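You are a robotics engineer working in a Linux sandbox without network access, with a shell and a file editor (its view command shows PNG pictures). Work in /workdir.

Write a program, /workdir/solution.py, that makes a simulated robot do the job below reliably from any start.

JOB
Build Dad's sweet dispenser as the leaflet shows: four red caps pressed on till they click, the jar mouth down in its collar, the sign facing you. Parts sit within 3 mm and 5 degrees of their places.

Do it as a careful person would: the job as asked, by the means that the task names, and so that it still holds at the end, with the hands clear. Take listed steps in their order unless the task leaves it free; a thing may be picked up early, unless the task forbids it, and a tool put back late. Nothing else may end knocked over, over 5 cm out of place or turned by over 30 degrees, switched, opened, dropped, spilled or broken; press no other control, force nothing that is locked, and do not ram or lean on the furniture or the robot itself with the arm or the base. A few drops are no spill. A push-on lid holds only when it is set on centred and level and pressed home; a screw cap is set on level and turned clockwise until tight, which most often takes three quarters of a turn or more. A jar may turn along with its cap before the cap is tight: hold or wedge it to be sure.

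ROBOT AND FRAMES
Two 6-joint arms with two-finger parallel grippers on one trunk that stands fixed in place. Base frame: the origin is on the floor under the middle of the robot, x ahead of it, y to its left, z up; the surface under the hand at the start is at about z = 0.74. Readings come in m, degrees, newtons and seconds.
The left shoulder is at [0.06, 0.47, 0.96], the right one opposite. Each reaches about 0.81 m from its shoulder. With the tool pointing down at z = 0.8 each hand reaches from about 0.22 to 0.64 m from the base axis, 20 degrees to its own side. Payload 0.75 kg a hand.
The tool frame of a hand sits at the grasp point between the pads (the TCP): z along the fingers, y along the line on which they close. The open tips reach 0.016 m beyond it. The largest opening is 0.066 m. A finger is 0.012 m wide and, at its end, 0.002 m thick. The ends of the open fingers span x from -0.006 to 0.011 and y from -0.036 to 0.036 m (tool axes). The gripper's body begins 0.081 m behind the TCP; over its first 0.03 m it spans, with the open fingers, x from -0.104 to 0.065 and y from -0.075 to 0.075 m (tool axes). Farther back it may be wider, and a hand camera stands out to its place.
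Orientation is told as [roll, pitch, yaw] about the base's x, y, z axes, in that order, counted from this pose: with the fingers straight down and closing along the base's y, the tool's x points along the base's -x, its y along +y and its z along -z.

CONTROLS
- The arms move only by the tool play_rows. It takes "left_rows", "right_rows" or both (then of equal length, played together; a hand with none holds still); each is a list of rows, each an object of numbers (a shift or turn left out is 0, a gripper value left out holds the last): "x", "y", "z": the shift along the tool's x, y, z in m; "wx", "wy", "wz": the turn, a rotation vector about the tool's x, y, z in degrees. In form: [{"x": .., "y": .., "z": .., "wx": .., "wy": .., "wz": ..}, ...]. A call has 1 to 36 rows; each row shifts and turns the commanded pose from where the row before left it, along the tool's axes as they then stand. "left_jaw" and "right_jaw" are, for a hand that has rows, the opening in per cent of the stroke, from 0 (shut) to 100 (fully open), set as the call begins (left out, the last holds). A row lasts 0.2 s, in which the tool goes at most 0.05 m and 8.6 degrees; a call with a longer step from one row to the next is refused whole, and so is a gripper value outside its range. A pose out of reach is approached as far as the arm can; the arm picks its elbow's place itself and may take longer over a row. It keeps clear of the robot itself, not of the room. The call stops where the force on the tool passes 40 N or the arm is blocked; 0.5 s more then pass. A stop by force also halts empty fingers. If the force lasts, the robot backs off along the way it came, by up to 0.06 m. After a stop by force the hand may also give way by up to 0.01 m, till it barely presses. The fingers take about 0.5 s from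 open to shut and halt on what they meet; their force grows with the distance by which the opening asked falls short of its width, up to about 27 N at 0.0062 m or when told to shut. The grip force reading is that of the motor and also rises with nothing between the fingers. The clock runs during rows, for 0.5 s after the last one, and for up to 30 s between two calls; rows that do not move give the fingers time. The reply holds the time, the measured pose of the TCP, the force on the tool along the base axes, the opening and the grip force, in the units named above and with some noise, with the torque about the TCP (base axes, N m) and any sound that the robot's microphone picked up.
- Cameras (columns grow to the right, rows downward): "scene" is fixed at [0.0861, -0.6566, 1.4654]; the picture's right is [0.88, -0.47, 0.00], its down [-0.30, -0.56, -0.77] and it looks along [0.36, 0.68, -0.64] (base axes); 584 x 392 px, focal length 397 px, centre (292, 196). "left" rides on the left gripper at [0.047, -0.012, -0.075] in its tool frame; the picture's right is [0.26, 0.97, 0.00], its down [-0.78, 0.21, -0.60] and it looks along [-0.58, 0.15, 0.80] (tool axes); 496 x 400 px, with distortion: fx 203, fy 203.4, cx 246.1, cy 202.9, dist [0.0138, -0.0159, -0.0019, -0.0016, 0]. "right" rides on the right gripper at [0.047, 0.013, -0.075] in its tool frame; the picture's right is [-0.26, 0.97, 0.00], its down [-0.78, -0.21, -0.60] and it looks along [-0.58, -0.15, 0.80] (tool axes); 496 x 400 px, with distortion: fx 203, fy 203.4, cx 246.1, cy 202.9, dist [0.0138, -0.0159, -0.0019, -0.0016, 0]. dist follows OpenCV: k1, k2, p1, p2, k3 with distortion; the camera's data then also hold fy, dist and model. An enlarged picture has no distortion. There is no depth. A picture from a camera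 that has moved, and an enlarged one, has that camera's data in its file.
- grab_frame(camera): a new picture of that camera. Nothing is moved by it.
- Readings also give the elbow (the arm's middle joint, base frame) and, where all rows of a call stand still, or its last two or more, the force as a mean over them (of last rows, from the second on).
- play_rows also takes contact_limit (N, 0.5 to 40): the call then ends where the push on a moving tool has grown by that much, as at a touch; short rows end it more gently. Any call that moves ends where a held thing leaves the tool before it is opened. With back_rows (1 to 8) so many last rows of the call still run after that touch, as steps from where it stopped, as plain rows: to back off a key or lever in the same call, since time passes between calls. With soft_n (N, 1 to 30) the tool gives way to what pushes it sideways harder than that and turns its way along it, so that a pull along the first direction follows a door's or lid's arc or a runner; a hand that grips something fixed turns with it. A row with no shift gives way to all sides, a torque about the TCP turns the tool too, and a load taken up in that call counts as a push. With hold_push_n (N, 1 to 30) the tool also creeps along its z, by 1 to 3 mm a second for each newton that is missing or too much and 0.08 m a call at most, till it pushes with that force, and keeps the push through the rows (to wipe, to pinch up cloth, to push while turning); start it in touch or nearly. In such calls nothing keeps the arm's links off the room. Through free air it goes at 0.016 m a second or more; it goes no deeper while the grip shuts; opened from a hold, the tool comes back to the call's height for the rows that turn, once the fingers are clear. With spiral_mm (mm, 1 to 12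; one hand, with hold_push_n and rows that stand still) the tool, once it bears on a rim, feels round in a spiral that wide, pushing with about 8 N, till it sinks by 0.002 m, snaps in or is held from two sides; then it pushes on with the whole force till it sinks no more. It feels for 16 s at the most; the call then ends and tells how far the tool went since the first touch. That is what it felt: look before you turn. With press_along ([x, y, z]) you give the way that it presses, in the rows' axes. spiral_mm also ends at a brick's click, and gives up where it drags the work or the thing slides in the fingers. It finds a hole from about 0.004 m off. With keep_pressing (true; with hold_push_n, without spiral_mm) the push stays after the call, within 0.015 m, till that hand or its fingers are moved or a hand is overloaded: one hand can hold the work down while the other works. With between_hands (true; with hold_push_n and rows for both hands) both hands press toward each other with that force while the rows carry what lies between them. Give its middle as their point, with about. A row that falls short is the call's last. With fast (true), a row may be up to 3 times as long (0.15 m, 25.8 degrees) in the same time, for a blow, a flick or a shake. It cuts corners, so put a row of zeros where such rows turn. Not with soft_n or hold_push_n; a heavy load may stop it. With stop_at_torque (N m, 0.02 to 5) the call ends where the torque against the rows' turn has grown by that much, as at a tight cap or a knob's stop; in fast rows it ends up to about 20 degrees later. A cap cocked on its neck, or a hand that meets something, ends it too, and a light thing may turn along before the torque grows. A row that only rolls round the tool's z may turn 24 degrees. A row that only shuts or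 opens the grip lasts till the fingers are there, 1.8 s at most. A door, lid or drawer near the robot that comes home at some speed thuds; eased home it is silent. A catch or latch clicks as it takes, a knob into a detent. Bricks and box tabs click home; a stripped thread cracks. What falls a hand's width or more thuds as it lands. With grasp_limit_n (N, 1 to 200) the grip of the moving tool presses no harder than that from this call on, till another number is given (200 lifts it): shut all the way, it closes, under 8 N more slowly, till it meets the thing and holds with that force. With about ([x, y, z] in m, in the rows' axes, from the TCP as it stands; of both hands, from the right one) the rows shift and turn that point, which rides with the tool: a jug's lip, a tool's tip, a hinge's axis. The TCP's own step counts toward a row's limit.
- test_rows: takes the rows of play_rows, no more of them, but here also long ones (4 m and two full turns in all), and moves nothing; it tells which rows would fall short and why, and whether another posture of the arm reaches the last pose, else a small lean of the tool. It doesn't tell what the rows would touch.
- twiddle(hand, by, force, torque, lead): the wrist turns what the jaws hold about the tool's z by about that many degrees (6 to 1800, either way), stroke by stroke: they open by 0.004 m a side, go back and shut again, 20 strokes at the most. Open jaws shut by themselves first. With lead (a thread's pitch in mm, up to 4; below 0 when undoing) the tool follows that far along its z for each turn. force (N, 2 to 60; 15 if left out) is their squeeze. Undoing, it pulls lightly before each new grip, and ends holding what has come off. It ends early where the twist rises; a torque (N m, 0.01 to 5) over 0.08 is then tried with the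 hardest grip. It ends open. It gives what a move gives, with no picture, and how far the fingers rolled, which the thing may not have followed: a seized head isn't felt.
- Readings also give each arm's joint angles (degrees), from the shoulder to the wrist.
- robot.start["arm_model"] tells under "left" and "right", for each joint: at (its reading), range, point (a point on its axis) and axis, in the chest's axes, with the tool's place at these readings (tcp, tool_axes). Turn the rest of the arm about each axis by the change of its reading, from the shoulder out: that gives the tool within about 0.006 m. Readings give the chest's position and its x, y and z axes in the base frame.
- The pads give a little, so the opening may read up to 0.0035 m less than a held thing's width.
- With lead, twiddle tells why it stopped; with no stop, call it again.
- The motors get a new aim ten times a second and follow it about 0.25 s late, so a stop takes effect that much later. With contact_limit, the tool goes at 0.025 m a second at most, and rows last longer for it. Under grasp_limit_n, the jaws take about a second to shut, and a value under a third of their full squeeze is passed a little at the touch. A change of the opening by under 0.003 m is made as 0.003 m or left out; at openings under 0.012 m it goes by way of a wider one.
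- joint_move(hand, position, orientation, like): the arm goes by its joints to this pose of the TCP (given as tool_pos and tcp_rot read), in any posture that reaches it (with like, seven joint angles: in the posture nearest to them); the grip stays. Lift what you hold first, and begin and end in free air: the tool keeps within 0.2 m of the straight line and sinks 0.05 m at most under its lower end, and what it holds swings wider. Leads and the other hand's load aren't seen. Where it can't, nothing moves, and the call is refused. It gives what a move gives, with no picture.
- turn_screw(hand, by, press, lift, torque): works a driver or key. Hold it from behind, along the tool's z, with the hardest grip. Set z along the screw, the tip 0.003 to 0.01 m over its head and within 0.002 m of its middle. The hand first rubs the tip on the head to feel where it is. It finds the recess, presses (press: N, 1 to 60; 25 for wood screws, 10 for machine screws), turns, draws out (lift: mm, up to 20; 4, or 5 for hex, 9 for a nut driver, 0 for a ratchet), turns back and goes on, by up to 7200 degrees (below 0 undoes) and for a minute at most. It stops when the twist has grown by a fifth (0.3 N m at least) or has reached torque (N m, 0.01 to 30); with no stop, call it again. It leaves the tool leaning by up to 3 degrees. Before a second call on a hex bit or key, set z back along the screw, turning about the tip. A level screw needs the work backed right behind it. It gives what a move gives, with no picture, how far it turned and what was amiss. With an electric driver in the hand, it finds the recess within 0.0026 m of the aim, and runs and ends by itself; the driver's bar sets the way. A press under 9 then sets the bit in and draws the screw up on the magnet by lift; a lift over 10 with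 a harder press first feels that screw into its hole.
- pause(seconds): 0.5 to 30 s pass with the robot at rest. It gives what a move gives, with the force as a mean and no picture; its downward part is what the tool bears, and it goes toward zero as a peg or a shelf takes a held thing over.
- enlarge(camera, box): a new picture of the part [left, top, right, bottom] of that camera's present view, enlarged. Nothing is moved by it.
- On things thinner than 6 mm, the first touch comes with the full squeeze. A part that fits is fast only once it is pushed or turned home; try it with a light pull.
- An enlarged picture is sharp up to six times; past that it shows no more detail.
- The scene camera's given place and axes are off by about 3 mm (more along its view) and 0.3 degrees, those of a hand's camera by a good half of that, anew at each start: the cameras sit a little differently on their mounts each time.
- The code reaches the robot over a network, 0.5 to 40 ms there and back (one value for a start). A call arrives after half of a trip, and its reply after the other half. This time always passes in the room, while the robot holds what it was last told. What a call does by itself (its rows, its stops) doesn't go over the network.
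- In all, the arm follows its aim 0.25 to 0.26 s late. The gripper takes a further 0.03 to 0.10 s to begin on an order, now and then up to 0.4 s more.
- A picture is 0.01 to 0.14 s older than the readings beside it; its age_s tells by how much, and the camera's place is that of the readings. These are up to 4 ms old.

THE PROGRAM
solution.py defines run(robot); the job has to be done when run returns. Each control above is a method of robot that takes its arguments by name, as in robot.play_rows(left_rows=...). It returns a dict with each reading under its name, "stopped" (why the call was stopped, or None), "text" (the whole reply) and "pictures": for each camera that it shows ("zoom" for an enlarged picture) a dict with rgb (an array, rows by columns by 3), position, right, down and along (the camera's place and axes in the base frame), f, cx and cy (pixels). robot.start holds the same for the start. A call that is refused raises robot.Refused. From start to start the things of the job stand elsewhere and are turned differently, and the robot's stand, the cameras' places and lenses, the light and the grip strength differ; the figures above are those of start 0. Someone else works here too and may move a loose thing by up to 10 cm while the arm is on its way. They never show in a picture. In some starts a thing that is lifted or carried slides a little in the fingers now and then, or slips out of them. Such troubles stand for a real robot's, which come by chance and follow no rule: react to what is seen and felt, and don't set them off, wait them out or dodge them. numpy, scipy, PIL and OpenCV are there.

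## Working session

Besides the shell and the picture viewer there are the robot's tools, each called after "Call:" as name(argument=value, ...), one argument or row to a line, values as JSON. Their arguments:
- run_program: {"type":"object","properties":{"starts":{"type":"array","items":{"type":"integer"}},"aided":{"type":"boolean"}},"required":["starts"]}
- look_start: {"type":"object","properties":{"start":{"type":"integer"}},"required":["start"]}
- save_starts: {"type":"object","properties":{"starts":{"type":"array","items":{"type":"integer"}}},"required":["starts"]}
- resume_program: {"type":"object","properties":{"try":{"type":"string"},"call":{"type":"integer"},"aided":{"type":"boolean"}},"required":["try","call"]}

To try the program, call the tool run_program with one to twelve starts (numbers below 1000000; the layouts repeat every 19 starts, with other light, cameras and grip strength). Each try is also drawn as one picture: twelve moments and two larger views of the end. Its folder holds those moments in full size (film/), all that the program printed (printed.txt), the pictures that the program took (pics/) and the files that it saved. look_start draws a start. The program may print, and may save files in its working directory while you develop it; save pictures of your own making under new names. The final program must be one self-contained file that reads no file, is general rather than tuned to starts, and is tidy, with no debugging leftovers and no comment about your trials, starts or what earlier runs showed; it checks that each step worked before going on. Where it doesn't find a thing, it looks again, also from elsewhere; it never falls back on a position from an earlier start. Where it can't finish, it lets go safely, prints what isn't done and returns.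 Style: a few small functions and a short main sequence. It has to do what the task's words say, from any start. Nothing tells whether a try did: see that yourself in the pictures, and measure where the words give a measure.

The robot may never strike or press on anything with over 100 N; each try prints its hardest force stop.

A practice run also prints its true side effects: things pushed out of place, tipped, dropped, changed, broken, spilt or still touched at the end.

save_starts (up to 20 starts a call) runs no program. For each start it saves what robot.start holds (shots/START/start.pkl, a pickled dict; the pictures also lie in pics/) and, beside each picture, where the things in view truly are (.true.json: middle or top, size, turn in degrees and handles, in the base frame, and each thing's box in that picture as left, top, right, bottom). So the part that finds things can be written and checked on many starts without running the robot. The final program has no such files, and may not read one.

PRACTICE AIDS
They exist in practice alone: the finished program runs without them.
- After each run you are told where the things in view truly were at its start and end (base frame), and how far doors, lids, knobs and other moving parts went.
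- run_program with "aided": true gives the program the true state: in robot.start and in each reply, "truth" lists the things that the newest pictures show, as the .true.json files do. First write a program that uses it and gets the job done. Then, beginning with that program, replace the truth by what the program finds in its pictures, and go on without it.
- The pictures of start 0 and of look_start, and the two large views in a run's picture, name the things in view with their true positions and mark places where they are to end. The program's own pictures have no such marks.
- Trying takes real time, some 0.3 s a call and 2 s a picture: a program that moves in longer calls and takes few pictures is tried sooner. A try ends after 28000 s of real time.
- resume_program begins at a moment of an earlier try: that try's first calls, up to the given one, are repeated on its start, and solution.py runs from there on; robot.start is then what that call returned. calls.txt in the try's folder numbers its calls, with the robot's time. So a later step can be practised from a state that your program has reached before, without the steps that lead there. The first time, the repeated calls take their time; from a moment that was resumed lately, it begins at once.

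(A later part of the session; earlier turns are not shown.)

```bash
cd /workdir && cat src/p1_geo.py src/p2_kit.py src/p3_arm.py
```

```text
"""Builds the sweet dispenser of the leaflet with two arms and their hand cameras.

Lengths are in mm and angles in degrees; a pose is a 4 x 4 matrix. Every part has an edge model
that is found and tracked in the pictures. The oak base also serves to calibrate the arms.
"""
import itertools

import cv2
import numpy as np
from scipy.optimize import least_squares
from scipy.spatial import ConvexHull
from scipy.spatial.transform import Rotation

# ------------------------------------------------------------------------------------ poses


def pose(shift=(0, 0, 0), turn=(0, 0, 0)):
    """A pose from a shift and a rotation vector."""
    T = np.eye(4)
    T[:3, :3] = cv2.Rodrigues(np.radians(np.array(turn, float)))[0]
    T[:3, 3] = shift
    return T


def flat(x, y, z, yaw=0.0):
    return pose((x, y, z), (0, 0, yaw))


def inv(T):
    out = np.eye(4)
    out[:3, :3] = T[:3, :3].T
    out[:3, 3] = -T[:3, :3].T @ T[:3, 3]
    return out


def apply(T, points):
    return np.asarray(points, float) @ T[:3, :3].T + T[:3, 3]


def six(T):
    """The shift and the rotation vector of a pose."""
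    return np.r_[T[:3, 3], Rotation.from_matrix(T[:3, :3]).as_rotvec(degrees=True)]


def from_six(values):
    return pose(values[:3], values[3:])


def raised(T, height):
    return pose((0, 0, height)) @ T


def between(A, B, share):
    return A @ from_six(share * six(inv(A) @ B))


def yaw_of(T):
    return np.degrees(np.arctan2(T[1, 0] - T[0, 1], T[0, 0] + T[1, 1]))


def angle(a, b):
    return np.degrees(np.arccos(np.clip(unit(a) @ unit(b), -1, 1)))


def wrap(degrees, period=360.0):
    return (degrees + period / 2) % period - period / 2


def norm(v):
    return np.linalg.norm(v, axis=-1)


def unit(v):
    return np.asarray(v, float) / (norm(v) + 1e-12)


def span(reach, step):
    """Even steps from -reach to reach."""
    count = int(round(reach / step))
    return np.arange(-count, count + 1) * step


X, Y, Z = np.eye(3)

# ------------------------------------------------------------------------------------ shapes


def box(x, y, z):
    """Corners of a box; each side is a (low, high) pair or a half width."""
    return np.array(list(itertools.product(*[(-s, s) if np.isscalar(s) else s for s in (x, y, z)])), float)


def lathe(profile, at=(0, 0, 0), axis=2, sides=32):
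    """Corners of a turned solid with a profile of (radius, height) pairs."""
    a = np.arange(sides) * 2 * np.pi / sides
    rings = [np.c_[r * np.cos(a), r * np.sin(a), np.full(sides, h)] for r, h in profile]
    return np.roll(np.vstack(rings), axis - 2, axis=1) + at


def rod(radius, low, high, at=(0, 0, 0), axis=2, sides=32):
    return lathe([(radius, low), (radius, high)], at, axis, sides)


def rounded(half_x, half_y, radius, z):
    """A ring of corners: a rectangle with round corners at height z."""
    a = np.radians((np.arange(4)[:, None] * 90 + np.linspace(0, 90, 6)).ravel())
    sx, sy = np.repeat([1, -1, -1, 1], 6), np.repeat([1, 1, -1, -1], 6)
    return np.c_[sx * (half_x - radius) + radius * np.cos(a), sy * (half_y - radius) + radius * np.sin(a), np.full(24, z)]


class Solid:
    """A convex solid: its face planes, and its edges with the normals beside them."""

    def __init__(self, corners):
        hull = ConvexHull(corners)
        self.corners, self.planes = corners, np.unique(hull.equations.round(5), axis=0)
        edges = {}
        for face, (ids, others) in enumerate(zip(hull.simplices, hull.neighbors)):
            for k, other in enumerate(others):
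                n1, n2 = hull.equations[face, :3], hull.equations[other, :3]
                if n1 @ n2 < 0.9999:
                    edges[tuple(sorted(np.delete(ids, k)))] = (n1, n2)
        self.edges = [(corners[i], corners[j], *edges[i, j]) for i, j in sorted(edges)]

    def distance(self, points):
        """Signed distance, nearly; below 0 inside."""
        return (self.planes[:, :3] @ points.T + self.planes[:, 3:]).max(0)

    def crossing(self, eye, rays, grow):
        """Where rays enter and leave the solid, as parts of their length."""
        slope = self.planes[:, :3] @ rays.T
        slope[np.abs(slope) < 1e-9] = 1e-9
        t = (grow - self.planes[:, :3] @ eye - self.planes[:, 3])[:, None] / slope
        return np.where(slope < 0, t, -np.inf).max(0), np.where(slope > 0, t, np.inf).min(0)


class Shape:
    """Convex solids with convex cuts, and points along all edges that a camera may see."""

    def __init__(self, adds, cuts=(), step=2.53):
        self.adds, self.cuts = [Solid(c) for c in adds], [Solid(c) for c in cuts]
        self.corners = np.vstack(adds)
        self.middle = (self.corners.min(0) + self.corners.max(0)) / 2
        self.radius = norm(self.corners - self.middle).max()
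        rows = []
        for solid in self.adds + self.cuts:
            for a, b, n1, n2 in solid.edges:
                smooth, length = n1 @ n2 > 0.88, norm(b - a)
                count = 0 if smooth and solid in self.cuts else int(length / step) + 1
                rows += [np.r_[a + (k + 0.5) / count * (b - a), (b - a) / length, n1, n2, smooth, length / count]
                         for k in range(count)]
        rows = np.array(rows)
        across = np.cross(rows[:, 3:6], rows[:, 6:9])
        filled = sum(self.holds(rows[:, :3] + 0.15 * (np.cos(a) * rows[:, 6:9] + np.sin(a) * across)).astype(int)
                     for a in (np.arange(16) + 0.5) * np.pi / 8)
        rows = rows[(filled > 0) & (filled < 16) & ((filled != 8) | (rows[:, 12] > 0))]
        self.points, self.along, self.n1, self.n2 = rows[:, 0:3], rows[:, 3:6], rows[:, 6:9], rows[:, 9:12]
        self.smooth, self.length = rows[:, 12] > 0, rows[:, 13]
        self.walls = [np.array([p for p in cut.planes if self.backs(cut, p)]) for cut in self.cuts]

    def backs(self, cut, plane):
        """Whether there is material behind this face of a cut."""
        face = cut.corners[np.abs(cut.corners @ plane[:3] + plane[3]) < 0.01]
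        return self.holds((0.9 * face + 0.1 * face.mean(0)) + 0.3 * plane[:3]).any()

    def holds(self, points):
        inside = np.any([s.distance(points) < 0 for s in self.adds], axis=0)
        for cut in self.cuts:
            inside &= cut.distance(points) > 0
        return inside

    def distance(self, points):
        """Signed distance, nearly; below 0 inside."""
        distance = np.min([s.distance(points) for s in self.adds], axis=0)
        for walls in self.walls:
            distance = np.maximum(distance, -(walls[:, :3] @ points.T + walls[:, 3:]).max(0))
        return distance

    def hides(self, eye, points, grow=-0.1):
        """Which of the points lie behind this shape as seen from the eye (all in its frame)."""
        rays = points - eye
        cuts = [c.crossing(eye, rays, 0.1) for c in self.cuts]
        hidden = np.zeros(len(points), bool)
        for solid in self.adds:
            enter, leave = solid.crossing(eye, rays, grow)
            enter, leave = np.maximum(enter, 0), np.minimum(leave, 0.999)
            for t in [enter] + [out for _, out in cuts]:
                solid_here = (t >= enter) & (t < leave)
                for a, b in cuts:
                    solid_here &= (t < a) | (t >= b)
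                hidden |= solid_here
        return hidden

    def outline(self, eye, most=10000):
        """Indices of the edge points that show from the eye, thinned out evenly."""
        rays = self.points - eye
        rim = (rays * self.n1).sum(1) * (rays * self.n2).sum(1) < 0
        ids = np.flatnonzero(~self.smooth | rim)
        ids = ids[::len(ids) // most + 1]
        return ids[~self.hides(eye, self.points[ids])]


class Node:
    """Something that has a pose, in the room or riding on a parent."""

    def __init__(self, local=None, parent=None):
        self.local, self.parent = local, parent

    @property
    def pose(self):
        return self.local if self.parent is None else self.parent.pose @ self.local

    def put(self, T, parent=None):
        self.local, self.parent = T if parent is None else inv(parent.pose) @ T, parent

    def chain(self):
        return [self] + ([] if self.parent is None else self.parent.chain())

# ------------------------------------------------------------------------------------ the kit
# Each part's frame is that of the finished dispenser: x to the right, y to the back, z up.

TABLE, TRAY_FLOOR, BASE_THICK = 740.0, 6.0, 30.0
BOTH = (-1, 1)
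OAK, PINE, BIRCH, GLASS = (0.33, -0.3, 0.28), (0.22, -0.31, 0.26), (0.1, -0.17, 0.2), (-0.2, 0.03, 0.2)
TEAL, RED, GREY = (-0.65, 0.08, 0.4), (0.95, -0.06, 0.45), (0.03, 0.03, 0.19)


class Kind:
    """What is known of one sort of part.

    tint, patches: its colour, and points of its body that show it.
    grips: (point, closing axis, width) for the pads.
    twins: turns about z that leave it the same.
    depth: how far it goes into its seat.
    """

    def __init__(self, shape, tint, patches, grips=(), twins=(0,), depth=0.0, clear=False):
        self.shape, self.tint, self.patches = shape, tint, np.array(patches, float)
        self.grips, self.twins, self.depth, self.clear = grips, twins, depth, clear

    def colour(self, logs):
        """How well pixels, given as logarithms, have this kind's tint: (red - green, blue - green, tolerance)."""
        if self.tint is None:
            return np.ones(logs.shape[:-1], np.float32)
        off = np.hypot(logs[..., 0] - logs[..., 1] - self.tint[0], logs[..., 2] - logs[..., 1] - self.tint[1])
        return np.exp(-(off / self.tint[2]) ** 4)


class Thing(Node):
    """A part, the base or a tray. A part has a seat, given from the base."""

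    def __init__(self, name, kind, seat=None):
        super().__init__()
        self.name, self.kind, self.shape, self.seat = name, kind, kind.shape, seat

    @property
    def corners(self):
        return apply(self.pose, self.shape.corners)

    @property
    def middle(self):
        return apply(self.pose, self.shape.middle)


def peg(radius, tip, low, high, x, y):
    return lathe([(radius, low), (radius, high - 2.3), (tip, high)], (x, y, 0), sides=16)


def grips_round(height, width):
    return [((0, 0, height), pose(turn=Z * yaw)[:3, 0], width) for yaw in range(0, 180, 15)]


def sheet(half_width, height, tint, twins, depth, clear=False):
    return Kind(Shape([box(half_width, 2, (0, height))]), tint, box(half_width - 8, 0.1, (22, height - 8)),
                [((x, 0, height - 9), Y, 4) for x in (0, -11, 11)], twins, depth, clear)


def tray(fittings, slots):
    rim = [box(150, (s * 141, s * 145), (0, 14)) for s in BOTH] + [box((s * 146, s * 150), 145, (0, 14)) for s in BOTH]
    patches = [(x, y, TRAY_FLOOR) for x in span(130, 65) for y in span(125, 62)]
    return Kind(Shape([box(150, 145, (0, TRAY_FLOOR))] + rim + fittings, slots, step=4.1), BIRCH, patches)


ANY_TURN = tuple(range(0, 360, 15))
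BASE = Kind(Shape([box(100, 85, (-28, 0))] + [peg(3.7, 2.9, 0, 9.5, 0, y) for y in (5, 45)],
                  [box((s * 34 - 9.5, s * 34 + 9.5), (-17.5, 67.5), (-12, 0)) for s in BOTH]
                  + [rod(23.8, -4.5, 0, (0, -51.2, 0)), box((40.5, 91.5), (-64.5, -59.5), (-9, 0))]),
            OAK, box(75, 65, (0, 0)), [((0, y, -4), X, 49) for y in (15, 0, 30)] + [((0, 5, 9.5), a, 7.4) for _, a, _ in grips_round(0, 0)])
CHUTE = Kind(Shape([np.array([(x, y, z) for x in (-24, 24) for y, z in ((-42, 0), (42, 0), (42, 37.8), (-42, 12))])]),
             TEAL, box(15, 32, (8, 10)), [((0, 8, 12), X, 48)], depth=9.5)
BOARD = Kind(Shape([box(8.9, 41.9, (0, 112))] + [peg(3, 1.9, 112, 132.5, 0, 20 * s) for s in BOTH],
                   [box((3.7, 8.9), (s * 31.65, s * 36.75), (52, 112)) for s in BOTH] + [box(8.9, 5.7, (81, 112))]),
             PINE, box(3, 25, (30, 95)), [((0, 0, 72), X, 17.8)], depth=12)
DRUM = Kind(Shape([rod(23, -23.8, 23.8, axis=0), rod(4.9, -46, 48, axis=0, sides=16),
                   lathe([(14, 48), (16, 50), (16, 59), (14, 61)], axis=0)]),
            RED, box((52, 57), 5, 5), [((x, 0, 0), Y, 46) for x in (4, -4, 12)], depth=49)
PANE = sheet(29.5, 59.5, None, (0, 180), 60, clear=True)
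PANEL = sheet(29.5, 59.5, TEAL, (0, 180), 60)
SIGN = sheet(25, 46, GREY, (0,), 9)
PLATE = Kind(Shape([box(46, 42, (0, 11.9)), rod(28.5, 11.9, 26)],
                   [rod(24.4, 11.9, 26), rod(18, 0, 11.9)] + [rod(3.85, 0, 11.9, (34 * a, 20 * b, 0), sides=16) for a in BOTH for b in BOTH]),
             PINE, box(38, 34, (11, 11)), grips_round(20, 57), (0, 180), 20.5)
CAP = Kind(Shape([lathe([(8, 0), (8, 12), (7.8, 12.9), (7.2, 13.7), (5.7, 14.8), (2.7, 15.8), (0, 16)], sides=24)]),
           RED, box(3, 3, (5, 11)), grips_round(8.5, 16), ANY_TURN, 8.6)
JAR = Kind(Shape([np.vstack([rounded(25.1, 25.1, 9.1, 95), rounded(27, 27, 11, 92.4), rounded(27, 27, 11, 28.7), rod(22.6, 16.2, 16.2)]),
                  rod(22.6, 0, 16.2)]),
           GLASS, box(14, 14, (40, 80)), [((0, 0, 74), a, 54) for a in (X, Y)], (0, 90, 180, 270), 14, clear=True)
DISH = Kind(Shape([lathe([(21, 0), (27, 17.5)])], [lathe([(20.2, 3), (25.1, 17.5)])]),
            GREY, box(12, 12, (5, 12)), grips_round(13, 54), ANY_TURN, 4.5)
WOODWORK_TRAY = tray([box((-121, -10), (16.5, 123.5), (6, 17.5))] + [box((x - 4.8, x + 4.8), (-89, -63), (6, 38)) for x in (11, 80)],
                     [box((x - 9.5, x + 9.5), (27.5, 112.5), (10, 17.5)) for x in (-100, -30)]
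                     + [box((x - 4.8, x + 4.8), (-81.7, -70.3), (28, 38)) for x in (11, 80)])
FITTINGS_TRAY = tray([box(135, (93, 117), (6, 22))],
                     [box((x - half, x + half), (102.4, 107.6), (10, 22)) for x, half in ((-92, 26), (0, 30.5), (92, 30.5))])
WOODWORK, FITTINGS = (BOARD, DRUM, CHUTE, DISH), (PANEL, SIGN, PANE, PLATE, CAP, JAR)
RACK_SLOTS = {BOARD: [(-100, 70, 10), (-30, 70, 10)], DRUM: [(45.5, -76, 33)],
              PANE: [(92, 105, 10), (0, 105, 10)], PANEL: [(0, 105, 10), (92, 105, 10)], SIGN: [(-92, 105, 10)]}


def leaflet_parts():
    """The parts in the order of the leaflet's steps."""
    caps = [Thing("cap %d" % (k + 1), CAP, flat(x, y, 111.9)) for k, (x, y) in enumerate(((-34, 45), (-34, 5), (34, 45), (34, 5)))]
    return [Thing("chute", CHUTE, flat(0, 25, 0)), Thing("right side board", BOARD, flat(34, 25, -12, 180)),
            Thing("left side board", BOARD, flat(-34, 25, -12)), Thing("drum", DRUM, flat(0, 25, 73.9)),
            Thing("acrylic pane", PANE, flat(0, -9.2, 40)), Thing("back panel", PANEL, flat(0, 59.2, 40)),
            Thing("top plate", PLATE, flat(0, 25, 100)), *caps, Thing("jar", JAR, flat(0, 25, 111.9)),
            Thing("dish", DISH, flat(0, -51.2, -4.5)), Thing("sign", SIGN, flat(66, -62, -9))]

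# ------------------------------------------------------------------------------------ arms

LINKS = [((0, 0, 0), Z), ((0, 0, 0), Y), ((60, 0, 300), Y), ((0, 0, 0), Z), ((0, 0, 300), Y), ((0, 0, 0), Z)]
UPPER_ARM, FOREARM, HAND = np.hypot(60, 300), 300.0, 199.7
JOINT_LOW, JOINT_HIGH = np.array([-150, -60, 33, -150, 15, -170]), np.array([150, 80, 160, 150, 121, 170])
SLACK = np.array([0.28, 0.7, 0.4, 0, 0, 0.2])
STIFFNESS = np.array([43, 265, 227, 10, 37, 10.4]) * 1000 * np.pi / 180
DOWN = pose(turn=(0, 180, 0))
FULL_GAP = 66.0
PAD, TIP = np.array([3.0, 0, 11]), np.array([3.0, 0, 16])


class Stuck(Exception):
    """A step that cannot be done as planned."""


def frames(joints):
    """Poses of the six joints and of the tool, from the shoulder."""
    T, out = np.eye(4), []
    for (shift, axis), turn in zip(LINKS, joints):
        T = T @ pose(shift, axis * turn)
        out.append(T)
    return out + [T @ pose((0, 0, HAND))]


def joints_for(T):
    """Joint angles for a tool pose given from the shoulder; out of reach the arm comes out straight."""
    wrist = T[:3, 3] - HAND * T[:3, 2]
    d = np.clip(norm(wrist), 50, UPPER_ARM + FOREARM - 1e-6)
    waist, crook = np.degrees(np.arctan2(wrist[1], wrist[0])), np.degrees(np.arctan2(60, 300))
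    upper = angle(wrist, Z) - np.degrees(np.arccos((UPPER_ARM**2 + d**2 - FOREARM**2) / (2 * UPPER_ARM * d)))
    bend = np.degrees(np.arccos((d**2 - UPPER_ARM**2 - FOREARM**2) / (2 * UPPER_ARM * FOREARM)))
    R = (pose(turn=Z * waist) @ pose(turn=Y * (upper + bend)))[:3, :3].T @ T[:3, :3]
    hand = np.degrees([np.arctan2(R[1, 2], R[0, 2]), np.arccos(np.clip(R[2, 2], -1, 1)), np.arctan2(R[2, 1], -R[2, 0])])
    return np.r_[waist, upper - crook, bend + crook, hand]


def joint_room(joints):
    """How far the joints are from the nearest limit; the elbow's limit is the stretched arm."""
    return min((joints - JOINT_LOW).min(), (JOINT_HIGH - joints).min())


def finger_corners(side):
    """One finger with its pad at y = 0."""
    rings = [box((-1.5, 8.4), (0, 1.5), (16, 16)), box((-22, 21), (5.5, 22.5), (-40, -40)),
             box(27, (6, 27), (-57, -50)), box(18, (6, 27), (-75, -75))]
    return np.vstack(rings) * [1, side, 1]


FINGERS = {side: Shape([finger_corners(side)], step=6) for side in (-1, 1)}
PALM = Shape([box(28, 75, (-102, -76)), box((28, 66), 30, (-102, -70)), box((-125, -28), 24, (-142, -95)),
              box(36, 45, (-215, -102))], step=14)
LOWER_ARM = Shape([box(36, 40, (0, 325))], step=25)


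def camera_pose(picture):
    T = np.eye(4)
    T[:3, :3] = Rotation.from_matrix(np.c_[picture["right"], picture["down"], picture["along"]]).as_matrix()
    T[:3, 3] = 1000 * np.asarray(picture["position"])
    return T


def row_between(A, B):
    step = six(inv(A) @ B) * [1e-3, 1e-3, 1e-3, 1, 1, 1]
    return dict(zip(("x", "y", "z", "wx", "wy", "wz"), step.tolist()))


def in_steps(start, end, pace):
    """Joint vectors from after start to end, with the tool going at most pace mm from one to the next."""
    count, excess = 0, 2
    while excess > 1:
        count = int(count * excess) + 1
        path = [start + (end - start) * k / count for k in range(count + 1)]
        poses = [frames(q)[-1] for q in path]
        steps = np.array([six(inv(A) @ B) for A, B in zip(poses, poses[1:])])
        excess = max(norm(steps[:, :3]).max() / pace, norm(steps[:, 3:]).max() / min(8.2, pace / 2.5))
    return path[1:]


class Arm(Node):
    """One arm. Its pose is where the tool truly is: the readings, put right by the errors found so far.

    The errors are offsets of the joints, of the camera's mount and of the shoulder, six values each.
    A joint trails its command by its droop, and by its slack to the side from which it came.
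    """

    ERROR_SPREAD = np.array([1.5, 1.5, 1.5, 5, 5, 5, 2, 2, 2, 0.2, 0.2, 0.2, 6, 6, 6, 0.3, 0.3, 0.3])

    def __init__(self, robot, name):
        super().__init__()
        self.robot, self.name, self.side = robot, name, 1 if name == "left" else -1
        self.shoulder = pose((60, 470 * self.side, 960))
        self.errors, self.load, self.hold, self.other = np.zeros(18), None, Node(pose(PAD), self), None
        self.read(robot.start)
        self.command, self.goal = self.told_joints, self.told_joints
        self.droop, self.slack, self.heading = np.zeros(6), SLACK, np.zeros(6)
        self.lens = robot.start["pictures"][name]
        self.mount = inv(self.told) @ camera_pose(self.lens)

    def read(self, reply):
        T = pose(1000 * np.array(reply[self.name + "_tool_pos"]))
        T[:3, :3] = Rotation.from_euler("xyz", reply[self.name + "_tcp_rot"], degrees=True).as_matrix()
        self.reply, self.gap = reply, 1000 * reply[self.name + "_finger_gap"]
        self.set_told(T @ DOWN)

    def set_told(self, told):
        self.told, self.told_joints = told, joints_for(inv(self.shoulder) @ told)
        self.joints = self.told_joints + self.errors[:6]
        self.root = self.shoulder @ from_six(self.errors[12:])
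        self.local = self.tool_at(self.joints)

    @property
    def eye(self):
        """The camera's pose in the tool's frame."""
        return from_six(self.errors[6:12]) @ self.mount

    def camera_for(self, told_joints, errors):
        tool = self.shoulder @ from_six(errors[12:]) @ frames(told_joints + errors[:6])[-1]
        return tool @ from_six(errors[6:12]) @ self.mount

    def tool_at(self, joints):
        return self.root @ frames(joints)[-1]

    def solve(self, T):
        return joints_for(inv(self.root) @ T)

    def room(self, T):
        return joint_room(self.solve(T) - self.errors[:6])

    def fingers(self, T, gap):
        return [(FINGERS[side], T @ pose((0, side * gap / 2, 0))) for side in (-1, 1)]

    def body(self, joints, gap):
        """Shapes and poses of the fingers, the palm and the forearm."""
        links = frames(joints)
        T = self.root @ links[-1]
        return self.fingers(T, gap) + [(PALM, T), (LOWER_ARM, self.root @ links[3])]

    @property
    def carried(self):
        """The load's pose in the tool's frame."""
        return self.hold.local @ self.load.local

    @property
    def bound_for(self):
        """The pose at which the last command would leave the tool if nothing held it back."""
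        return self.tool_at(self.goal + self.errors[:6])

    def jacobian(self, point):
        """How a point on the tool shifts, and the tool turns, for each degree of each joint."""
        links = [self.root @ T for T in frames(self.joints)]
        axes = [(T[:3, :3] @ axis, T[:3, 3]) for T, (_, axis) in zip(links, LINKS)]
        return np.array([np.r_[np.radians(np.cross(axis, point - at)), axis] for axis, at in axes]).T

    def play(self, commands, **options):
        """Send the arm through these commanded joint angles, one set a row."""
        for first in range(0, len(commands), 36):
            poses = [frames(q)[-1] for q in [self.command] + commands[first:first + 36]]
            rows = [row_between(a, b) for a, b in zip(poses, poses[1:])]
            self.read(self.robot.play_rows(**{self.name + "_rows": rows}, **options))
            self.command = commands[first:first + 36][-1]
            if self.reply["stopped"]:
                self.command, self.goal, self.heading = self.told_joints + self.droop, self.told_joints, np.zeros(6)
                raise Stuck("the %s arm was stopped: %s" % (self.name, self.reply["stopped"]))

    def commands_for(self, path, pace):
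        """Commands that take the arm through a list of joint vectors, at most pace mm a row."""
        commands, self.heading = [self.command], np.zeros(6)
        for end in (q - self.errors[:6] for q in path):
            moves = np.abs(end - self.goal) > 0.03
            self.heading = np.where(moves, np.sign(end - self.goal), self.heading)
            lead = np.where(moves, self.droop + self.slack * self.heading, commands[-1] - self.goal)
            commands += [self.goal + lead] if len(commands) == 1 else []
            commands += in_steps(commands[-1], end + lead, pace)
            self.goal = end
        return commands[1:]

    def follow(self, path, pace, free=True):
        """Go through a list of joint vectors and come to rest. In free air, learn from where the arm ends."""
        far, commands = np.abs(path[-1] - self.joints).max() > 4, self.commands_for(path, pace)
        self.play(commands + commands[-1:] * (4 if pace > 20 else 2))
        if free:
            self.learn(far)

    def learn(self, far=False):
        """Learn how the joints trail, and count further moves from where the arm has got to. For free air only."""
        lag = self.command - self.told_joints - self.droop
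        surprise = lag - np.where(self.heading != 0, self.slack * self.heading, np.clip(lag, -self.slack, self.slack))
        slack = np.clip(self.slack + (not far) * 0.3 * surprise * self.heading, 0.6 * SLACK, 1.8 * SLACK)
        droop = self.droop + surprise * (1 if far else np.where(SLACK > 0, 0.3, 0.5))
        self.slack, self.droop = slack, np.clip(droop, -3, 3)
        self.command = self.command - (droop - self.droop)
        self.goal = np.where(SLACK > 0, self.told_joints, self.command - self.droop)

    def slide(self, T, pace=15.0, free=True):
        """Go straight to a tool pose."""
        start = self.bound_for
        step = six(inv(start) @ T)
        count = int(max(norm(step[:3]) / 15, norm(step[3:]) / 6)) + 1
        self.follow([self.solve(between(start, T, (k + 1) / count)) for k in range(count)], pace, free)

    def feel(self, T, point, wide, rows=30):
        """Creep to a tool pose while the wrist sweeps a point to and fro: fast and ever wider across the arm,
        where it is soft, and slowly along it. A part that rests on a rim is rubbed into its hole this way."""
        along = unit((point - self.shoulder[:3, 3])[:2])
        wrist = np.linalg.inv(self.jacobian(point)[[0, 1, 5], 3:])[:, :2]
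        commands, k = self.commands_for([self.solve(T)], 15), np.arange(rows)
        sweeps = (np.outer(np.linspace(1.5, wide, rows) * np.sin(k * np.pi / 3 + 0.5), along[::-1] * [-1, 1])
                  + np.outer((0.6 + wide / 9) * np.sin(k * np.pi / 8), along))
        path = np.linspace(commands[0], commands[-1], rows) + np.c_[np.zeros((rows, 3)), sweeps @ wrist.T]
        self.play(list(path) + commands[-1:] * 3)

    def press(self, T, point, forces, pace=4.0):
        """Aim at a tool pose, and so far beyond it that a point which is held back pushes with these forces in turn."""
        give = np.degrees(self.jacobian(point)[:3]) / STIFFNESS
        self.follow([self.solve(T) + force @ give for force in forces], pace, False)

    def relax(self):
        """Stop pressing on whatever holds the arm back."""
        self.play(in_steps(self.command, self.told_joints + self.droop, 15) + [self.told_joints + self.droop] * 2)
        self.goal, self.heading = self.told_joints, np.zeros(6)

    def jaw(self, gap):
        self.play([self.command] * 3, **{self.name + "_jaw": float(np.clip(100 * gap / FULL_GAP, 0, 100))})

    def picture(self, points=None, margin=1.15):
        """An enlarged picture of the hand's camera that holds these points."""
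        size, centre = np.array(self.lens["rgb"].shape[1::-1], float), np.array([self.lens["cx"], self.lens["cy"]])
        low, high = np.zeros(2), size
        if points is not None:
            P = apply(inv(self.pose @ self.eye), points)
            pixels = np.clip(self.lens["f"] * P[:, :2] / np.maximum(P[:, 2:], 10) + centre, 0, size)
            half = size / 2 * np.clip((margin * np.ptp(pixels, axis=0) / size).max(), 1 / 6, 1)
            middle = np.clip((pixels.min(0) + pixels.max(0)) / 2, half, size - half)
            low, high = middle - half, middle + half
        data = self.robot.enlarge(camera=self.name, box=np.r_[low, high].round(1).tolist())["pictures"]["zoom"]
        self.set_told(camera_pose(data) @ inv(self.mount))
        return View(data, self)
```

```bash
cd /workdir && cat src/p4_see.py src/p5_plan.py
```

```text
# ------------------------------------------------------------------------------------ pictures

HEADINGS = 12


class View(Node):
    """A picture without distortion from a hand's camera; its pose is the camera's."""

    def __init__(self, data, arm):
        super().__init__(arm.pose @ arm.eye)
        self.rgb, self.f, self.centre = data["rgb"], data["f"], np.array([data["cx"], data["cy"]]) - 0.5
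        self.size, self.told_joints = np.array(self.rgb.shape[1::-1]), arm.told_joints
        self.fingers = [(shape, inv(self.pose) @ T) for shape, T in arm.fingers(arm.pose, arm.gap)]
        self.other_arm = [(shape, inv(self.pose) @ T) for shape, T in arm.other.body(arm.other.joints, arm.other.gap)]
        self.logs = np.log(cv2.GaussianBlur(self.rgb.astype(np.float32), (0, 0), 1.5) + 6)
        self.tone = cv2.GaussianBlur(np.sqrt(self.rgb.astype(np.float32)) * 16, (0, 0), 0.8)

    def project(self, points):
        """Pixels of points that are given in the camera's frame."""
        return self.f * points[..., :2] / np.maximum(points[..., 2:], 1.0) + self.centre

    def inside(self, pixels, margin=3):
        return ((pixels > margin) & (pixels < self.size - 1 - margin)).all(-1)

    def normals(self, points, along):
        """Unit normals of edges in the picture, and their pixels for each mm of length."""
        tangent = self.project(points + 0.1 * along) - self.project(points - 0.1 * along)
        size = norm(tangent) + 1e-9
        return tangent[:, ::-1] * [1, -1] / size[:, None], size / 0.2

    def shows(self, points, blockers):
        """Which points of the camera's frame are hidden neither by a finger nor by one of these things."""
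        seen = self.inside(self.project(points)) & (points[:, 2] > 10)
        covers = [(shape, T, 1.0) for shape, T in self.fingers] + [(shape, T, 2.5) for shape, T in self.other_arm]
        covers += [(t.shape, inv(self.pose) @ t.pose, -0.3 if t.seat is not None else -2.5) for t in blockers]
        for shape, T, grow in covers:
            middle = apply(T, shape.middle)
            near = seen & (norm(np.cross(points, middle)) < (shape.radius + 2) * norm(points))
            if near.any():
                seen[near] = ~shape.hides(inv(T)[:3, 3], apply(inv(T), points[near]), grow)
        return seen

    def edges_near(self, pixels, normals, reach):
        """Offsets and strengths of the colour steps across each pixel."""
        s = np.arange(-reach - 2, reach + 2.1, 1.0)
        profile = 0
        for t in (-2, -1, 0, 1, 2):
            at = ((pixels + t * normals[:, ::-1] * [1, -1])[:, None] + s[:, None] * normals[:, None]).astype(np.float32)
            profile = profile + cv2.remap(self.tone, at[..., 0], at[..., 1], cv2.INTER_LINEAR, None, cv2.BORDER_REPLICATE)
        step = norm(profile[:, 2:] - profile[:, :-2]) / 10
        left, mid, right = step[:, :-2], step[:, 1:-1], step[:, 2:]
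        offsets = s[2:-2] + np.clip(0.5 * (right - left) / np.maximum(2 * mid - left - right, 1e-6), -1, 1)
        return offsets, np.where((mid > left) & (mid >= right) & (mid > 1.5), mid, 0)

    def edge_maps(self, spread):
        """For each heading, how strong an edge of that heading lies within spread pixels."""
        gx, gy = cv2.Sobel(self.tone, -1, 1, 0) / 8, cv2.Sobel(self.tone, -1, 0, 1) / 8
        xx, yy, xy = [cv2.GaussianBlur(g.sum(2), (0, 0), 1.0) for g in (gx * gx, gy * gy, gx * gy)]
        power, heading = np.sqrt(np.hypot(xx - yy, 2 * xy)), np.arctan2(2 * xy, xx - yy) / 2
        power = np.maximum(power - 1, 0)
        disc = cv2.getStructuringElement(cv2.MORPH_ELLIPSE, (2 * int(spread) + 1,) * 2)
        maps = [cv2.dilate(power / (power + 3) * np.cos(heading - k * np.pi / HEADINGS) ** 16, disc) for k in range(HEADINGS)]
        return np.array([cv2.GaussianBlur(m, (0, 0), 0.3 + spread / 2) for m in maps])

    def tinted(self, thing):
        """How well the picture has a thing's colour where it stands."""
        pixels = self.project(apply(inv(self.pose) @ thing.pose, thing.kind.patches))
        u, v = pixels[self.inside(pixels)].round().astype(int).T
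        return thing.kind.colour(self.logs[v, u]).sum() / max(len(u), 1)

    def finger_mask(self):
        mask = np.zeros(self.rgb.shape[:2], np.uint8)
        for shape, T in self.fingers:
            points = apply(T, np.vstack([shape.points, shape.corners]))
            pixels = np.clip(self.project(points[points[:, 2] > 5]), -2e4, 2e4)
            cv2.fillConvexPoly(mask, cv2.convexHull(pixels.astype(np.int32)), 1)
        return mask > 0


class Edges:
    """The points on a thing's edges that a view shows."""

    def __init__(self, view, thing, others):
        self.view, self.thing = view, thing
        C = inv(view.pose) @ thing.pose
        ids = thing.shape.outline(inv(C)[:3, 3])
        blockers = [t for t in others if t is not thing and t.local is not None and not t.kind.clear]
        self.ids = ids[view.shows(apply(C, thing.shape.points[ids]), blockers)]

    def measure(self, blur):
        """Offsets to the nearest edges of the picture, their weights, and their gradients in the room."""
        view, shape = self.view, self.thing.shape
        C = inv(view.pose) @ self.thing.pose
        P = apply(C, shape.points[self.ids])
        normals, scale = view.normals(P, shape.along[self.ids] @ C[:3, :3].T)
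        self.pixels = view.project(P)
        offsets, strength = view.edges_near(self.pixels, normals, int(2.2 * blur + 2))
        merit = strength / (strength + 4) * np.exp(-offsets**2 / (2 * blur**2))
        best = (np.arange(len(P)), merit.argmax(1))
        self.share = np.minimum(shape.length[self.ids] * scale, 8) / 8
        self.support = np.clip(((strength * np.exp(-offsets**2 / 2.5)).max(1) - 1.3) / 2.2, 0, 1)
        gradient = np.c_[normals, -(normals * P[:, :2]).sum(1) / P[:, 2]] * view.f / P[:, 2:]
        return offsets[best], merit[best] * self.share, gradient @ view.pose[:3, :3].T

    def agreement(self):
        """The part of the model's edges that the picture bears out."""
        if len(self.ids) < 5:
            return 0.0
        self.measure(1.2)
        return float((self.support * self.share).sum() / (self.share.sum() + 1))


def fit(views, things, loose, others=(), blurs=(5, 4, 3, 2, 1.5, 1.2, 1.2)):
    """Move the loose nodes (node: six spreads) until the things' edges lie on those of the views.

    Gives each thing's agreement with the view that bears it out best.
    """
    nodes, moved = list(loose), np.zeros(6 * len(loose))
    stiffness = np.concatenate([1 / np.square(loose[n]) for n in nodes])
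    for stage, blur in enumerate(blurs):
        if stage % 3 == 0:
            edges = [Edges(v, t, list(others) or things) for v in views for t in things]
        H, g = np.diag(stiffness), -stiffness * moved
        for e in (e for e in edges if len(e.ids) >= 5):
            offsets, weights, gradient = e.measure(blur)
            points, J = apply(e.thing.pose, e.thing.shape.points[e.ids]), np.zeros((len(offsets), len(g)))
            for k, node in enumerate(nodes):
                sign, T = (node in e.thing.chain()) - (node is e.view), node.pose
                if sign:
                    lever = np.radians(np.cross(points - T[:3, 3], gradient))
                    J[:, 6 * k:6 * k + 6] = sign * np.c_[gradient @ T[:3, :3], lever @ T[:3, :3]]
            weights = weights / max(1.0, blur / 1.5) ** 2
            H, g = H + J.T @ (J * weights[:, None]), g + J.T @ (weights * offsets)
        step = np.linalg.solve(H, g)
        moved += step
        for k, node in enumerate(nodes):
            node.local = node.local @ from_six(step[6 * k:6 * k + 6])
    return {t: max(e.agreement() for e in edges if e.thing is t) for t in things}


def rank_poses(view, thing, turns, shifts, spread, count):
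    """The poses, each one of the turns moved by one of the shifts, that suit the picture best."""
    maps, hidden, colour = view.edge_maps(spread), view.finger_mask(), thing.kind.colour(view.logs)
    shape, moves, found = thing.shape, (shifts @ view.pose[:3, :3]).astype(np.float32), []

    def mean_at(values, points, weights, moves):
        pixels = view.project(points.astype(np.float32)[None] + moves[:, None]) + 0.5
        u, v = [np.clip(pixels[..., k], 0, view.size[k] - 1).astype(int) for k in (0, 1)]
        seen = (view.inside(pixels) & ~hidden[v, u]) * weights
        return (values(v, u) * seen).sum(1) / np.maximum(seen.sum(1), 0.6 * weights.sum())

    for T in turns:
        C = inv(view.pose) @ T
        tinted = mean_at(lambda v, u: colour[v, u], apply(C, thing.kind.patches), np.ones(len(thing.kind.patches)), moves)
        kept = np.flatnonzero(tinted > 0.25)
        if len(kept):
            ids = shape.outline(inv(C)[:3, 3] - shifts[kept].mean(0) @ T[:3, :3], 160)
            P = apply(C, shape.points[ids])
            normals, scale = view.normals(P + moves[kept].mean(0), shape.along[ids] @ C[:3, :3].T)
            heading = np.round(np.arctan2(normals[:, 1], normals[:, 0]) * HEADINGS / np.pi).astype(int) % HEADINGS
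            score = mean_at(lambda v, u: maps[heading, v, u], P, shape.length[ids] * scale, moves[kept]) * (0.4 + 0.6 * tinted[kept])
            found += [(score[k], pose(shifts[kept[k]]) @ T) for k in np.argsort(-score)[:2]]
    return [T for _, T in sorted(found, key=lambda f: -f[0])[:count]]


def best_fit(view, thing, poses, spreads, others=()):
    """Fit a thing from each of these poses and leave it at the best; gives its agreement."""
    results = [(0.0, thing.local)]
    for T in poses:
        thing.put(T, thing.parent)
        results.append((fit([view], [thing], {thing: spreads}, others)[thing], thing.local))
    agreement, thing.local = max(results, key=lambda r: r[0])
    return agreement


def grid(reach, step):
    return np.array([(x, y, 0) for x in span(reach, step) for y in span(reach, step)], float)

# ------------------------------------------------------------------------------------ getting about

ROOMY = 18.0


class Bench:
    """The robot's arms and everything that stands before them."""

    def __init__(self, robot):
        self.arms = [Arm(robot, "left"), Arm(robot, "right")]
        self.arms[0].other, self.arms[1].other = self.arms[::-1]
        self.base, self.parts = Thing("base", BASE), leaflet_parts()
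        self.trays = [Thing("woodwork tray", WOODWORK_TRAY), Thing("fittings tray", FITTINGS_TRAY)]

    def tray_of(self, part):
        return self.trays[part.kind not in WOODWORK]

    def known(self):
        return [t for t in [self.base] + self.trays + self.parts if t.local is not None]

    def built(self):
        """The base and the parts that sit on it."""
        return [t for t in self.known() if self.base in t.chain()]

    def standing(self, but=()):
        """Shapes and poses of the things that no hand holds."""
        return [(t.shape, t.pose) for t in self.known() if t not in but and all(t is not a.load for a in self.arms)]

    def floor(self, points):
        """The height of the surface under each point."""
        heights = np.full(len(points), TABLE)
        for thing, half, top in [(t, (146, 141), TRAY_FLOOR) for t in self.trays] + [(self.base, (100, 85), BASE_THICK)]:
            if thing.local is not None:
                heights[(np.abs(apply(inv(thing.pose), points)[:, :2]) < half).all(1)] = TABLE + top
        return heights

    def seat(self, part):
        return self.base.pose @ part.seat

    def level_base(self):
        """Forget the slight tilt and height by which close looks make up for the errors of one posture."""
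        self.base.put(flat(*self.base.pose[:2, 3], TABLE + BASE_THICK, yaw_of(self.base.pose)))


def clearance(moving, standing, enough=30.0):
    """The least distance between two lists of (shape, pose), and of the first from the table."""
    least = min([enough] + [apply(A, a.corners)[:, 2].min() - TABLE for a, A in moving])
    for (a, A), (b, B) in itertools.product(moving, standing):
        if least > 0 and norm(apply(A, a.middle) - apply(B, b.middle)) - a.radius - b.radius < least:
            T = inv(A) @ B
            for one, points in ((a, apply(T, b.points)), (b, apply(inv(T), a.points))):
                points = points[norm(points - one.middle) < one.radius + least]
                least = min(least, one.distance(points).min()) if len(points) else least
    return least


def swept(arm, joints):
    """The arm's body and its load at these joint angles."""
    load = [(arm.load.shape, arm.tool_at(joints) @ arm.carried)] if arm.load else []
    return arm.body(joints, arm.gap) + load


def path_is_clear(arm, path, standing, margin):
    for a, b in zip(path, path[1:]):
        count = int(np.abs(b - a) @ [10, 10, 8, 4, 4, 2] / 30) + 1
        if any(clearance(swept(arm, a + (b - a) * k / count), standing, margin) < margin for k in range(1, count + 1)):
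            return False
    return True


def obstacles(bench, arm):
    return bench.standing() + swept(arm.other, arm.other.joints)


def way_out(bench, arm, T):
    """The pose, on a straight line from a tight place, at which the arm and its load have room."""
    standing = obstacles(bench, arm)
    sides = [pose(turn=Z * yaw)[:3, :3] @ unit(Z + 0.5 * X) for yaw in range(0, 360, 45)]
    ways, best = [(0.0, way) for way in [Z, -T[:3, 2]] + sides], (clearance(swept(arm, arm.solve(T)), standing, ROOMY), T)
    least = best[0]
    for distance in range(8, 150, 8):
        if best[0] >= ROOMY:
            break
        poses = [(total, way, pose(distance * way) @ T) for total, way in ways]
        tried = [(clearance(swept(arm, arm.solve(P)), standing, ROOMY), total, way, P) for total, way, P in poses if arm.room(P) > 1]
        tried = sorted((t for t in tried if t[0] > 0.8 * least - 0.3), key=lambda t: -t[0] - t[1])[:3]
        ways = [(total + room, way) for room, total, way, _ in tried]
        best = max([best] + [(room, P) for room, _, _, P in tried], key=lambda b: b[0])
    return best[1]


def travel(bench, arm, T):
    """Go to a roomy tool pose by the lowest way that keeps clear of everything."""
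    ends, standing = [way_out(bench, arm, arm.pose), T], obstacles(bench, arm)
    start, end = [arm.solve(E) for E in ends]
    margin = max(min(clearance(swept(arm, q), standing, ROOMY) for q in (start, end)) - 2, 2)
    for needed in (margin, margin / 2):
        for height in (0, 30, 60, 100, 150, 200, 260):
            level = min(E[2, 3] for E in ends) + height
            vias = [arm.solve(raised(E, level - E[2, 3])) for E in ends if level > E[2, 3]]
            path = [start] + [np.clip(via, JOINT_LOW, JOINT_HIGH) for via in vias] + [end]
            if path_is_clear(arm, path, standing, needed):
                return arm.follow(path, 25 if arm.load else 40)
    raise Stuck("no clear way for the %s arm" % arm.name)


def go_to(bench, arm, T):
    """Go to a tool pose, the last stretch in a straight line if it is a tight place."""
    outside = way_out(bench, arm, T)
    travel(bench, arm, outside)
    if outside is not T:
        arm.slide(T)


def park(bench, arm):
    T = flat(270, 430 * arm.side, 1120) @ DOWN
    if norm(arm.pose[:3, 3] - T[:3, 3]) > 30:
        travel(bench, arm, T)


def lookout(arm, point, distance, lean, sideways, roll):
    """The tool pose whose camera sees a point past the fingers, leaning towards the shoulder and sideways."""
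    away = point - arm.shoulder[:3, 3]
    T = flat(*point, np.degrees(np.arctan2(away[1], away[0]))) @ pose(turn=(sideways, -lean, 0)) @ DOWN
    return T @ pose((0, 0, -distance), Z * roll) @ pose(turn=Y * 16) @ pose(-arm.eye[:3, 3])


def go_and_see(bench, arm, point, distance, lean=15, sideways=0, roll=0):
    """Go to the lookout with the least added lean that the arm reaches; False if there is none."""
    for more in range(0, 45, 5):
        T = lookout(arm, np.asarray(point, float), distance, lean + more, sideways, roll)
        if arm.room(T) > 6 and clearance(arm.body(arm.solve(T), arm.gap), bench.standing()) > 25:
            travel(bench, arm, T)
            return True
    return False


# ------------------------------------------------------------------------------------ calibration

CALIBRATION_VIEWS = [(20, 0, 0), (10, 20, 70), (40, -10, 80), (15, -25, 10), (35, -20, -70), (5, 5, -85), (35, 25, -10)]


def solve_errors(bench, sightings):
    """Find both arms' errors and the base's place from camera poses seen from the base; gives the misfits."""
    def misfit(values):
        base, rows = flat(*values[:2], TABLE + BASE_THICK, values[2]), []
        for arm, told_joints, seen in sightings:
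            errors = values[3:].reshape(2, -1)[bench.arms.index(arm)]
            rows.append(six(inv(arm.camera_for(told_joints, errors)) @ base @ seen) / np.repeat([0.6, 0.13], 3))
        return np.r_[np.ravel(rows), values[3:] / np.tile(Arm.ERROR_SPREAD, 2)]

    guess = np.r_[bench.base.pose[:2, 3], yaw_of(bench.base.pose), bench.arms[0].errors, bench.arms[1].errors]
    values = least_squares(misfit, guess, loss="soft_l1", f_scale=2.0, max_nfev=25).x
    bench.base.put(flat(*values[:2], TABLE + BASE_THICK, values[2]))
    for arm, errors in zip(bench.arms, values[3:].reshape(2, -1)):
        arm.errors = errors
        arm.set_told(arm.told)
    return np.abs(misfit(values)[:6 * len(sightings)]).reshape(-1, 6).max(1)


def spot_base(bench, arm):
    """Find the base from high up, before the arm's errors are known."""
    base, top = bench.base, TABLE + BASE_THICK
    for x, y, roll in ((490, -20, 0), (490, -20, 60), (490, -120, -50), (490, 80, 20)):
        if go_and_see(bench, arm, (x, y, top), 400, 20, 0, roll):
            view = arm.picture(box(240, 240, 0) + (x, y, top), 1.0)
            turns = [flat(x, y, top, yaw) for yaw in range(0, 360, 6)]
            if best_fit(view, base, rank_poses(view, base, turns, grid(210, 6), 4, 8), (20, 20, 15, 4, 4, 5)) > 0.7:
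                return solve_errors(bench, [(arm, view.told_joints, inv(base.pose) @ view.pose)])
            base.local = None
    raise Stuck("the base is not to be seen")


def sight_base(bench, arm, reach):
    """A list with the camera's pose as seen from the base, or an empty one."""
    base, expected = bench.base, bench.base.pose
    view = arm.picture(base.corners, 1.1 + reach / 100)
    turns = [expected @ pose(turn=Z * yaw) for yaw in span(reach / 6, 2.5)]
    agreement = best_fit(view, base, rank_poses(view, base, turns, grid(reach, 2.5), 3, 3), (20, 20, 20, 5, 5, 5))
    agreement = min(agreement, fit([view], [base], {base: (20, 20, 20, 5, 5, 5)})[base])
    seen = inv(base.pose) @ view.pose
    base.put(expected)
    return [(arm, view.told_joints, seen)] if agreement > 0.75 else []


def calibrate(bench):
    """Look at the base from several sides with each hand, and work out the errors of the arms' readings."""
    for arm in bench.arms:
        park(bench, arm)
    spot_base(bench, bench.arms[0])
    sightings = []
    for arm in bench.arms:
        count = 0
        for k, (lean, sideways, roll) in enumerate(CALIBRATION_VIEWS * 2):
            if count < 7 and go_and_see(bench, arm, bench.base.middle, 270 + 4 * k, lean, sideways, roll):
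                sightings += sight_base(bench, arm, 50 if count < 2 else 20)
                misfits = solve_errors(bench, sightings) if sightings else []
                if count > 3 and max(misfits) > 4:
                    del sightings[np.argmax(misfits)]
                count = sum(s[0] is arm for s in sightings)
        if count < 5:
            raise Stuck("the %s arm could not be calibrated" % arm.name)
        park(bench, arm)
    return solve_errors(bench, sightings)


# ------------------------------------------------------------------------------------ finding things

STANDING = (6, 6, 1.5, 0.4, 0.4, 6)
NEARLY = (1.5, 1.5, 1, 0.3, 0.3, 1)
SURE, LIKELY = 0.62, 0.66


def spread_for(view, point, step):
    """How many pixels half a step at this point makes."""
    return max(2.0, 0.6 * step * view.f / apply(inv(view.pose), point)[2])


def is_taken(bench, thing):
    """Whether a part stands where another one is known to be."""
    return thing in bench.parts and any(t is not thing and t in bench.parts and norm(t.middle - thing.middle) < 11 for t in bench.known())


def shows_most(bench, view, thing):
    whole = thing.shape.outline(apply(inv(thing.pose), view.pose[:3, 3]))
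    return len(Edges(view, thing, [t for t in bench.known() if thing not in t.chain()]).ids) > 0.55 * len(whole)


def likeness(bench, views, thing):
    """How well the views bear out a thing where it stands; one view alone does not do."""
    T, scores = thing.pose, []
    for view in views:
        if shows_most(bench, view, thing):
            agreement = fit([view], [thing], {thing: NEARLY}, bench.known(), (2.5, 2, 1.5, 1.2))[thing]
            scores.append(agreement * min(1.0, 0.5 + view.tinted(thing)))
            thing.put(T)
    return sum(scores) / max(len(scores), 1.6)


def standing_poses(bench, view, thing, centre, reach):
    """The likeliest poses of a thing that stands anywhere within reach of a point."""
    step = np.clip(thing.shape.radius / 8, 2.5, 5)
    shifts = grid(reach, step)
    if thing in bench.parts:
        shifts[:, 2] = bench.floor(shifts + centre) - TABLE
        shifts = shifts[shifts[:, 0] + centre[0] < bench.tray_of(thing).pose[0, 3] + 165]
        for other in (t for t in bench.parts if t.local is not None and t is not thing):
            shifts = shifts[norm(shifts[:, :2] + centre[:2] - other.middle[:2]) > 14]
    yaws = np.arange(0, 360 / len(thing.kind.twins), 15 if thing.kind.twins is ANY_TURN else 6)
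    yaws = span(24, 3) - 90 if thing in bench.trays else yaws
    turns = [flat(*centre[:2], TABLE - thing.shape.corners[:, 2].min(), yaw) for yaw in yaws]
    return rank_poses(view, thing, turns, shifts, spread_for(view, centre, step), 3)


def guesses(bench, views, thing, centre, reach):
    """Lists of (view, pose) to try: where a thing was last seen, in its rack, and then anywhere."""
    tray, yaws = bench.tray_of(thing), (0, 180) if thing.kind is BOARD else (0,)
    if thing.local is not None:
        yield list(itertools.product(views, [thing.pose]))
    if thing.kind in RACK_SLOTS:
        yield list(itertools.product(views, [tray.pose @ flat(*slot, yaw) for slot in RACK_SLOTS[thing.kind] for yaw in yaws]))
    if thing.kind not in (PANE, PANEL, SIGN):
        yield [(view, T) for view in views for T in standing_poses(bench, view, thing, centre, reach)]


def find(bench, views, thing, centre, reach):
    """Find a thing in the views of a place; False, with its pose as it was, unless they bear one out."""
    before = thing.local
    for tries in guesses(bench, views, thing, centre, reach):
        fitted, scored = [], [(0.0, None)]
        for view, T in tries:
            thing.put(T)
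            if not is_taken(bench, thing) and shows_most(bench, view, thing):
                fitted.append((fit([view], [thing], {thing: STANDING}, bench.known())[thing], thing.pose))
        for _, T in sorted(fitted, key=lambda f: -f[0])[:4]:
            thing.put(T)
            scored.append((likeness(bench, views, thing), T))
        score, thing.local = max(scored, key=lambda s: s[0])
        note("  find", thing.name, "%.2f" % score, thing.local is not None and six(thing.local), np.array([s[0] for s in scored]) * 10)
        if score > LIKELY:
            return True
        thing.local = before
    return False


def views_of(bench, arm, centre, reach):
    """Pictures of a place on the table from three sides."""
    views = []
    for sideways, roll in ((15, 35), (-15, -35), (0, 85), (0, 0), (0, -85)):
        if len(views) < 3 and go_and_see(bench, arm, centre, 150 + 1.3 * reach, 12, sideways * arm.side, roll * arm.side):
            views.append(arm.picture(rod(reach, 0, 40, centre), 1.0))
    return views


def find_at(bench, centre, reach, things):
    """Look for things round a point; gives those that are not there."""
    arm = bench.arms[int(centre[1] < 0)]
    park(bench, arm.other)
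    views = views_of(bench, arm, centre, reach)
    return [thing for thing in things if not find(bench, views, thing, centre, reach)]


def survey(bench):
    """Find the base, the trays and all loose parts afresh."""
    middle = np.r_[np.mean([t.pose[:2, 3] for t in bench.known() if t not in bench.parts], axis=0), TABLE]
    loose, missing = [p for kind in WOODWORK + FITTINGS for p in bench.parts if p.kind is kind and p.parent is None], []
    for tray, kinds, side in zip(bench.trays, (WOODWORK, FITTINGS), (1, -1)):
        centre = middle + (-50, 290 * side, 0) if tray.local is None else tray.pose[:3, 3]
        missing += find_at(bench, centre - 15 * X, 225, [tray] + [p for p in loose if p.kind in kinds])
    if any(tray in missing for tray in bench.trays):
        raise Stuck("a tray is not to be found")
    middle = np.mean([tray.pose[:3, 3] for tray in bench.trays], axis=0)
    missing += find_at(bench, middle, 225, [bench.base])
    places = [middle + (x, y, 0) for y in (0, 240, -240, 480, -480) for x in (-80, 80)]
    while missing and places:
        near = (bench.tray_of(missing[0]) if missing[0].local is None else missing[0]).middle
        near = near if missing[0].local is not None else near + (-50, 0.5 * (near - middle)[1], 0)
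        missing = find_at(bench, places.pop(np.argmin(norm(places - near))), 150, missing)
    if missing:
        raise Stuck("the %s is not to be found" % missing[0].name)


def look_again(bench, arm, thing, reach=14):
    """Refine a standing thing's pose from where the arm is; False if it is not there."""
    T, view = thing.pose, arm.picture(np.vstack([thing.corners + d for d in box(reach, reach, 0)]))
    turns = [T] if thing.kind.twins is ANY_TURN else [pose(T[:3, 3], Z * yaw) @ pose(-T[:3, 3]) @ T for yaw in span(reach, 3.5)]
    poses = [T] + rank_poses(view, thing, turns, grid(reach, 1.5), spread_for(view, thing.middle, 1.5), 2)
    if best_fit(view, thing, poses, STANDING, bench.known()) > SURE:
        return True
    thing.put(T, thing.parent)
    return False
```

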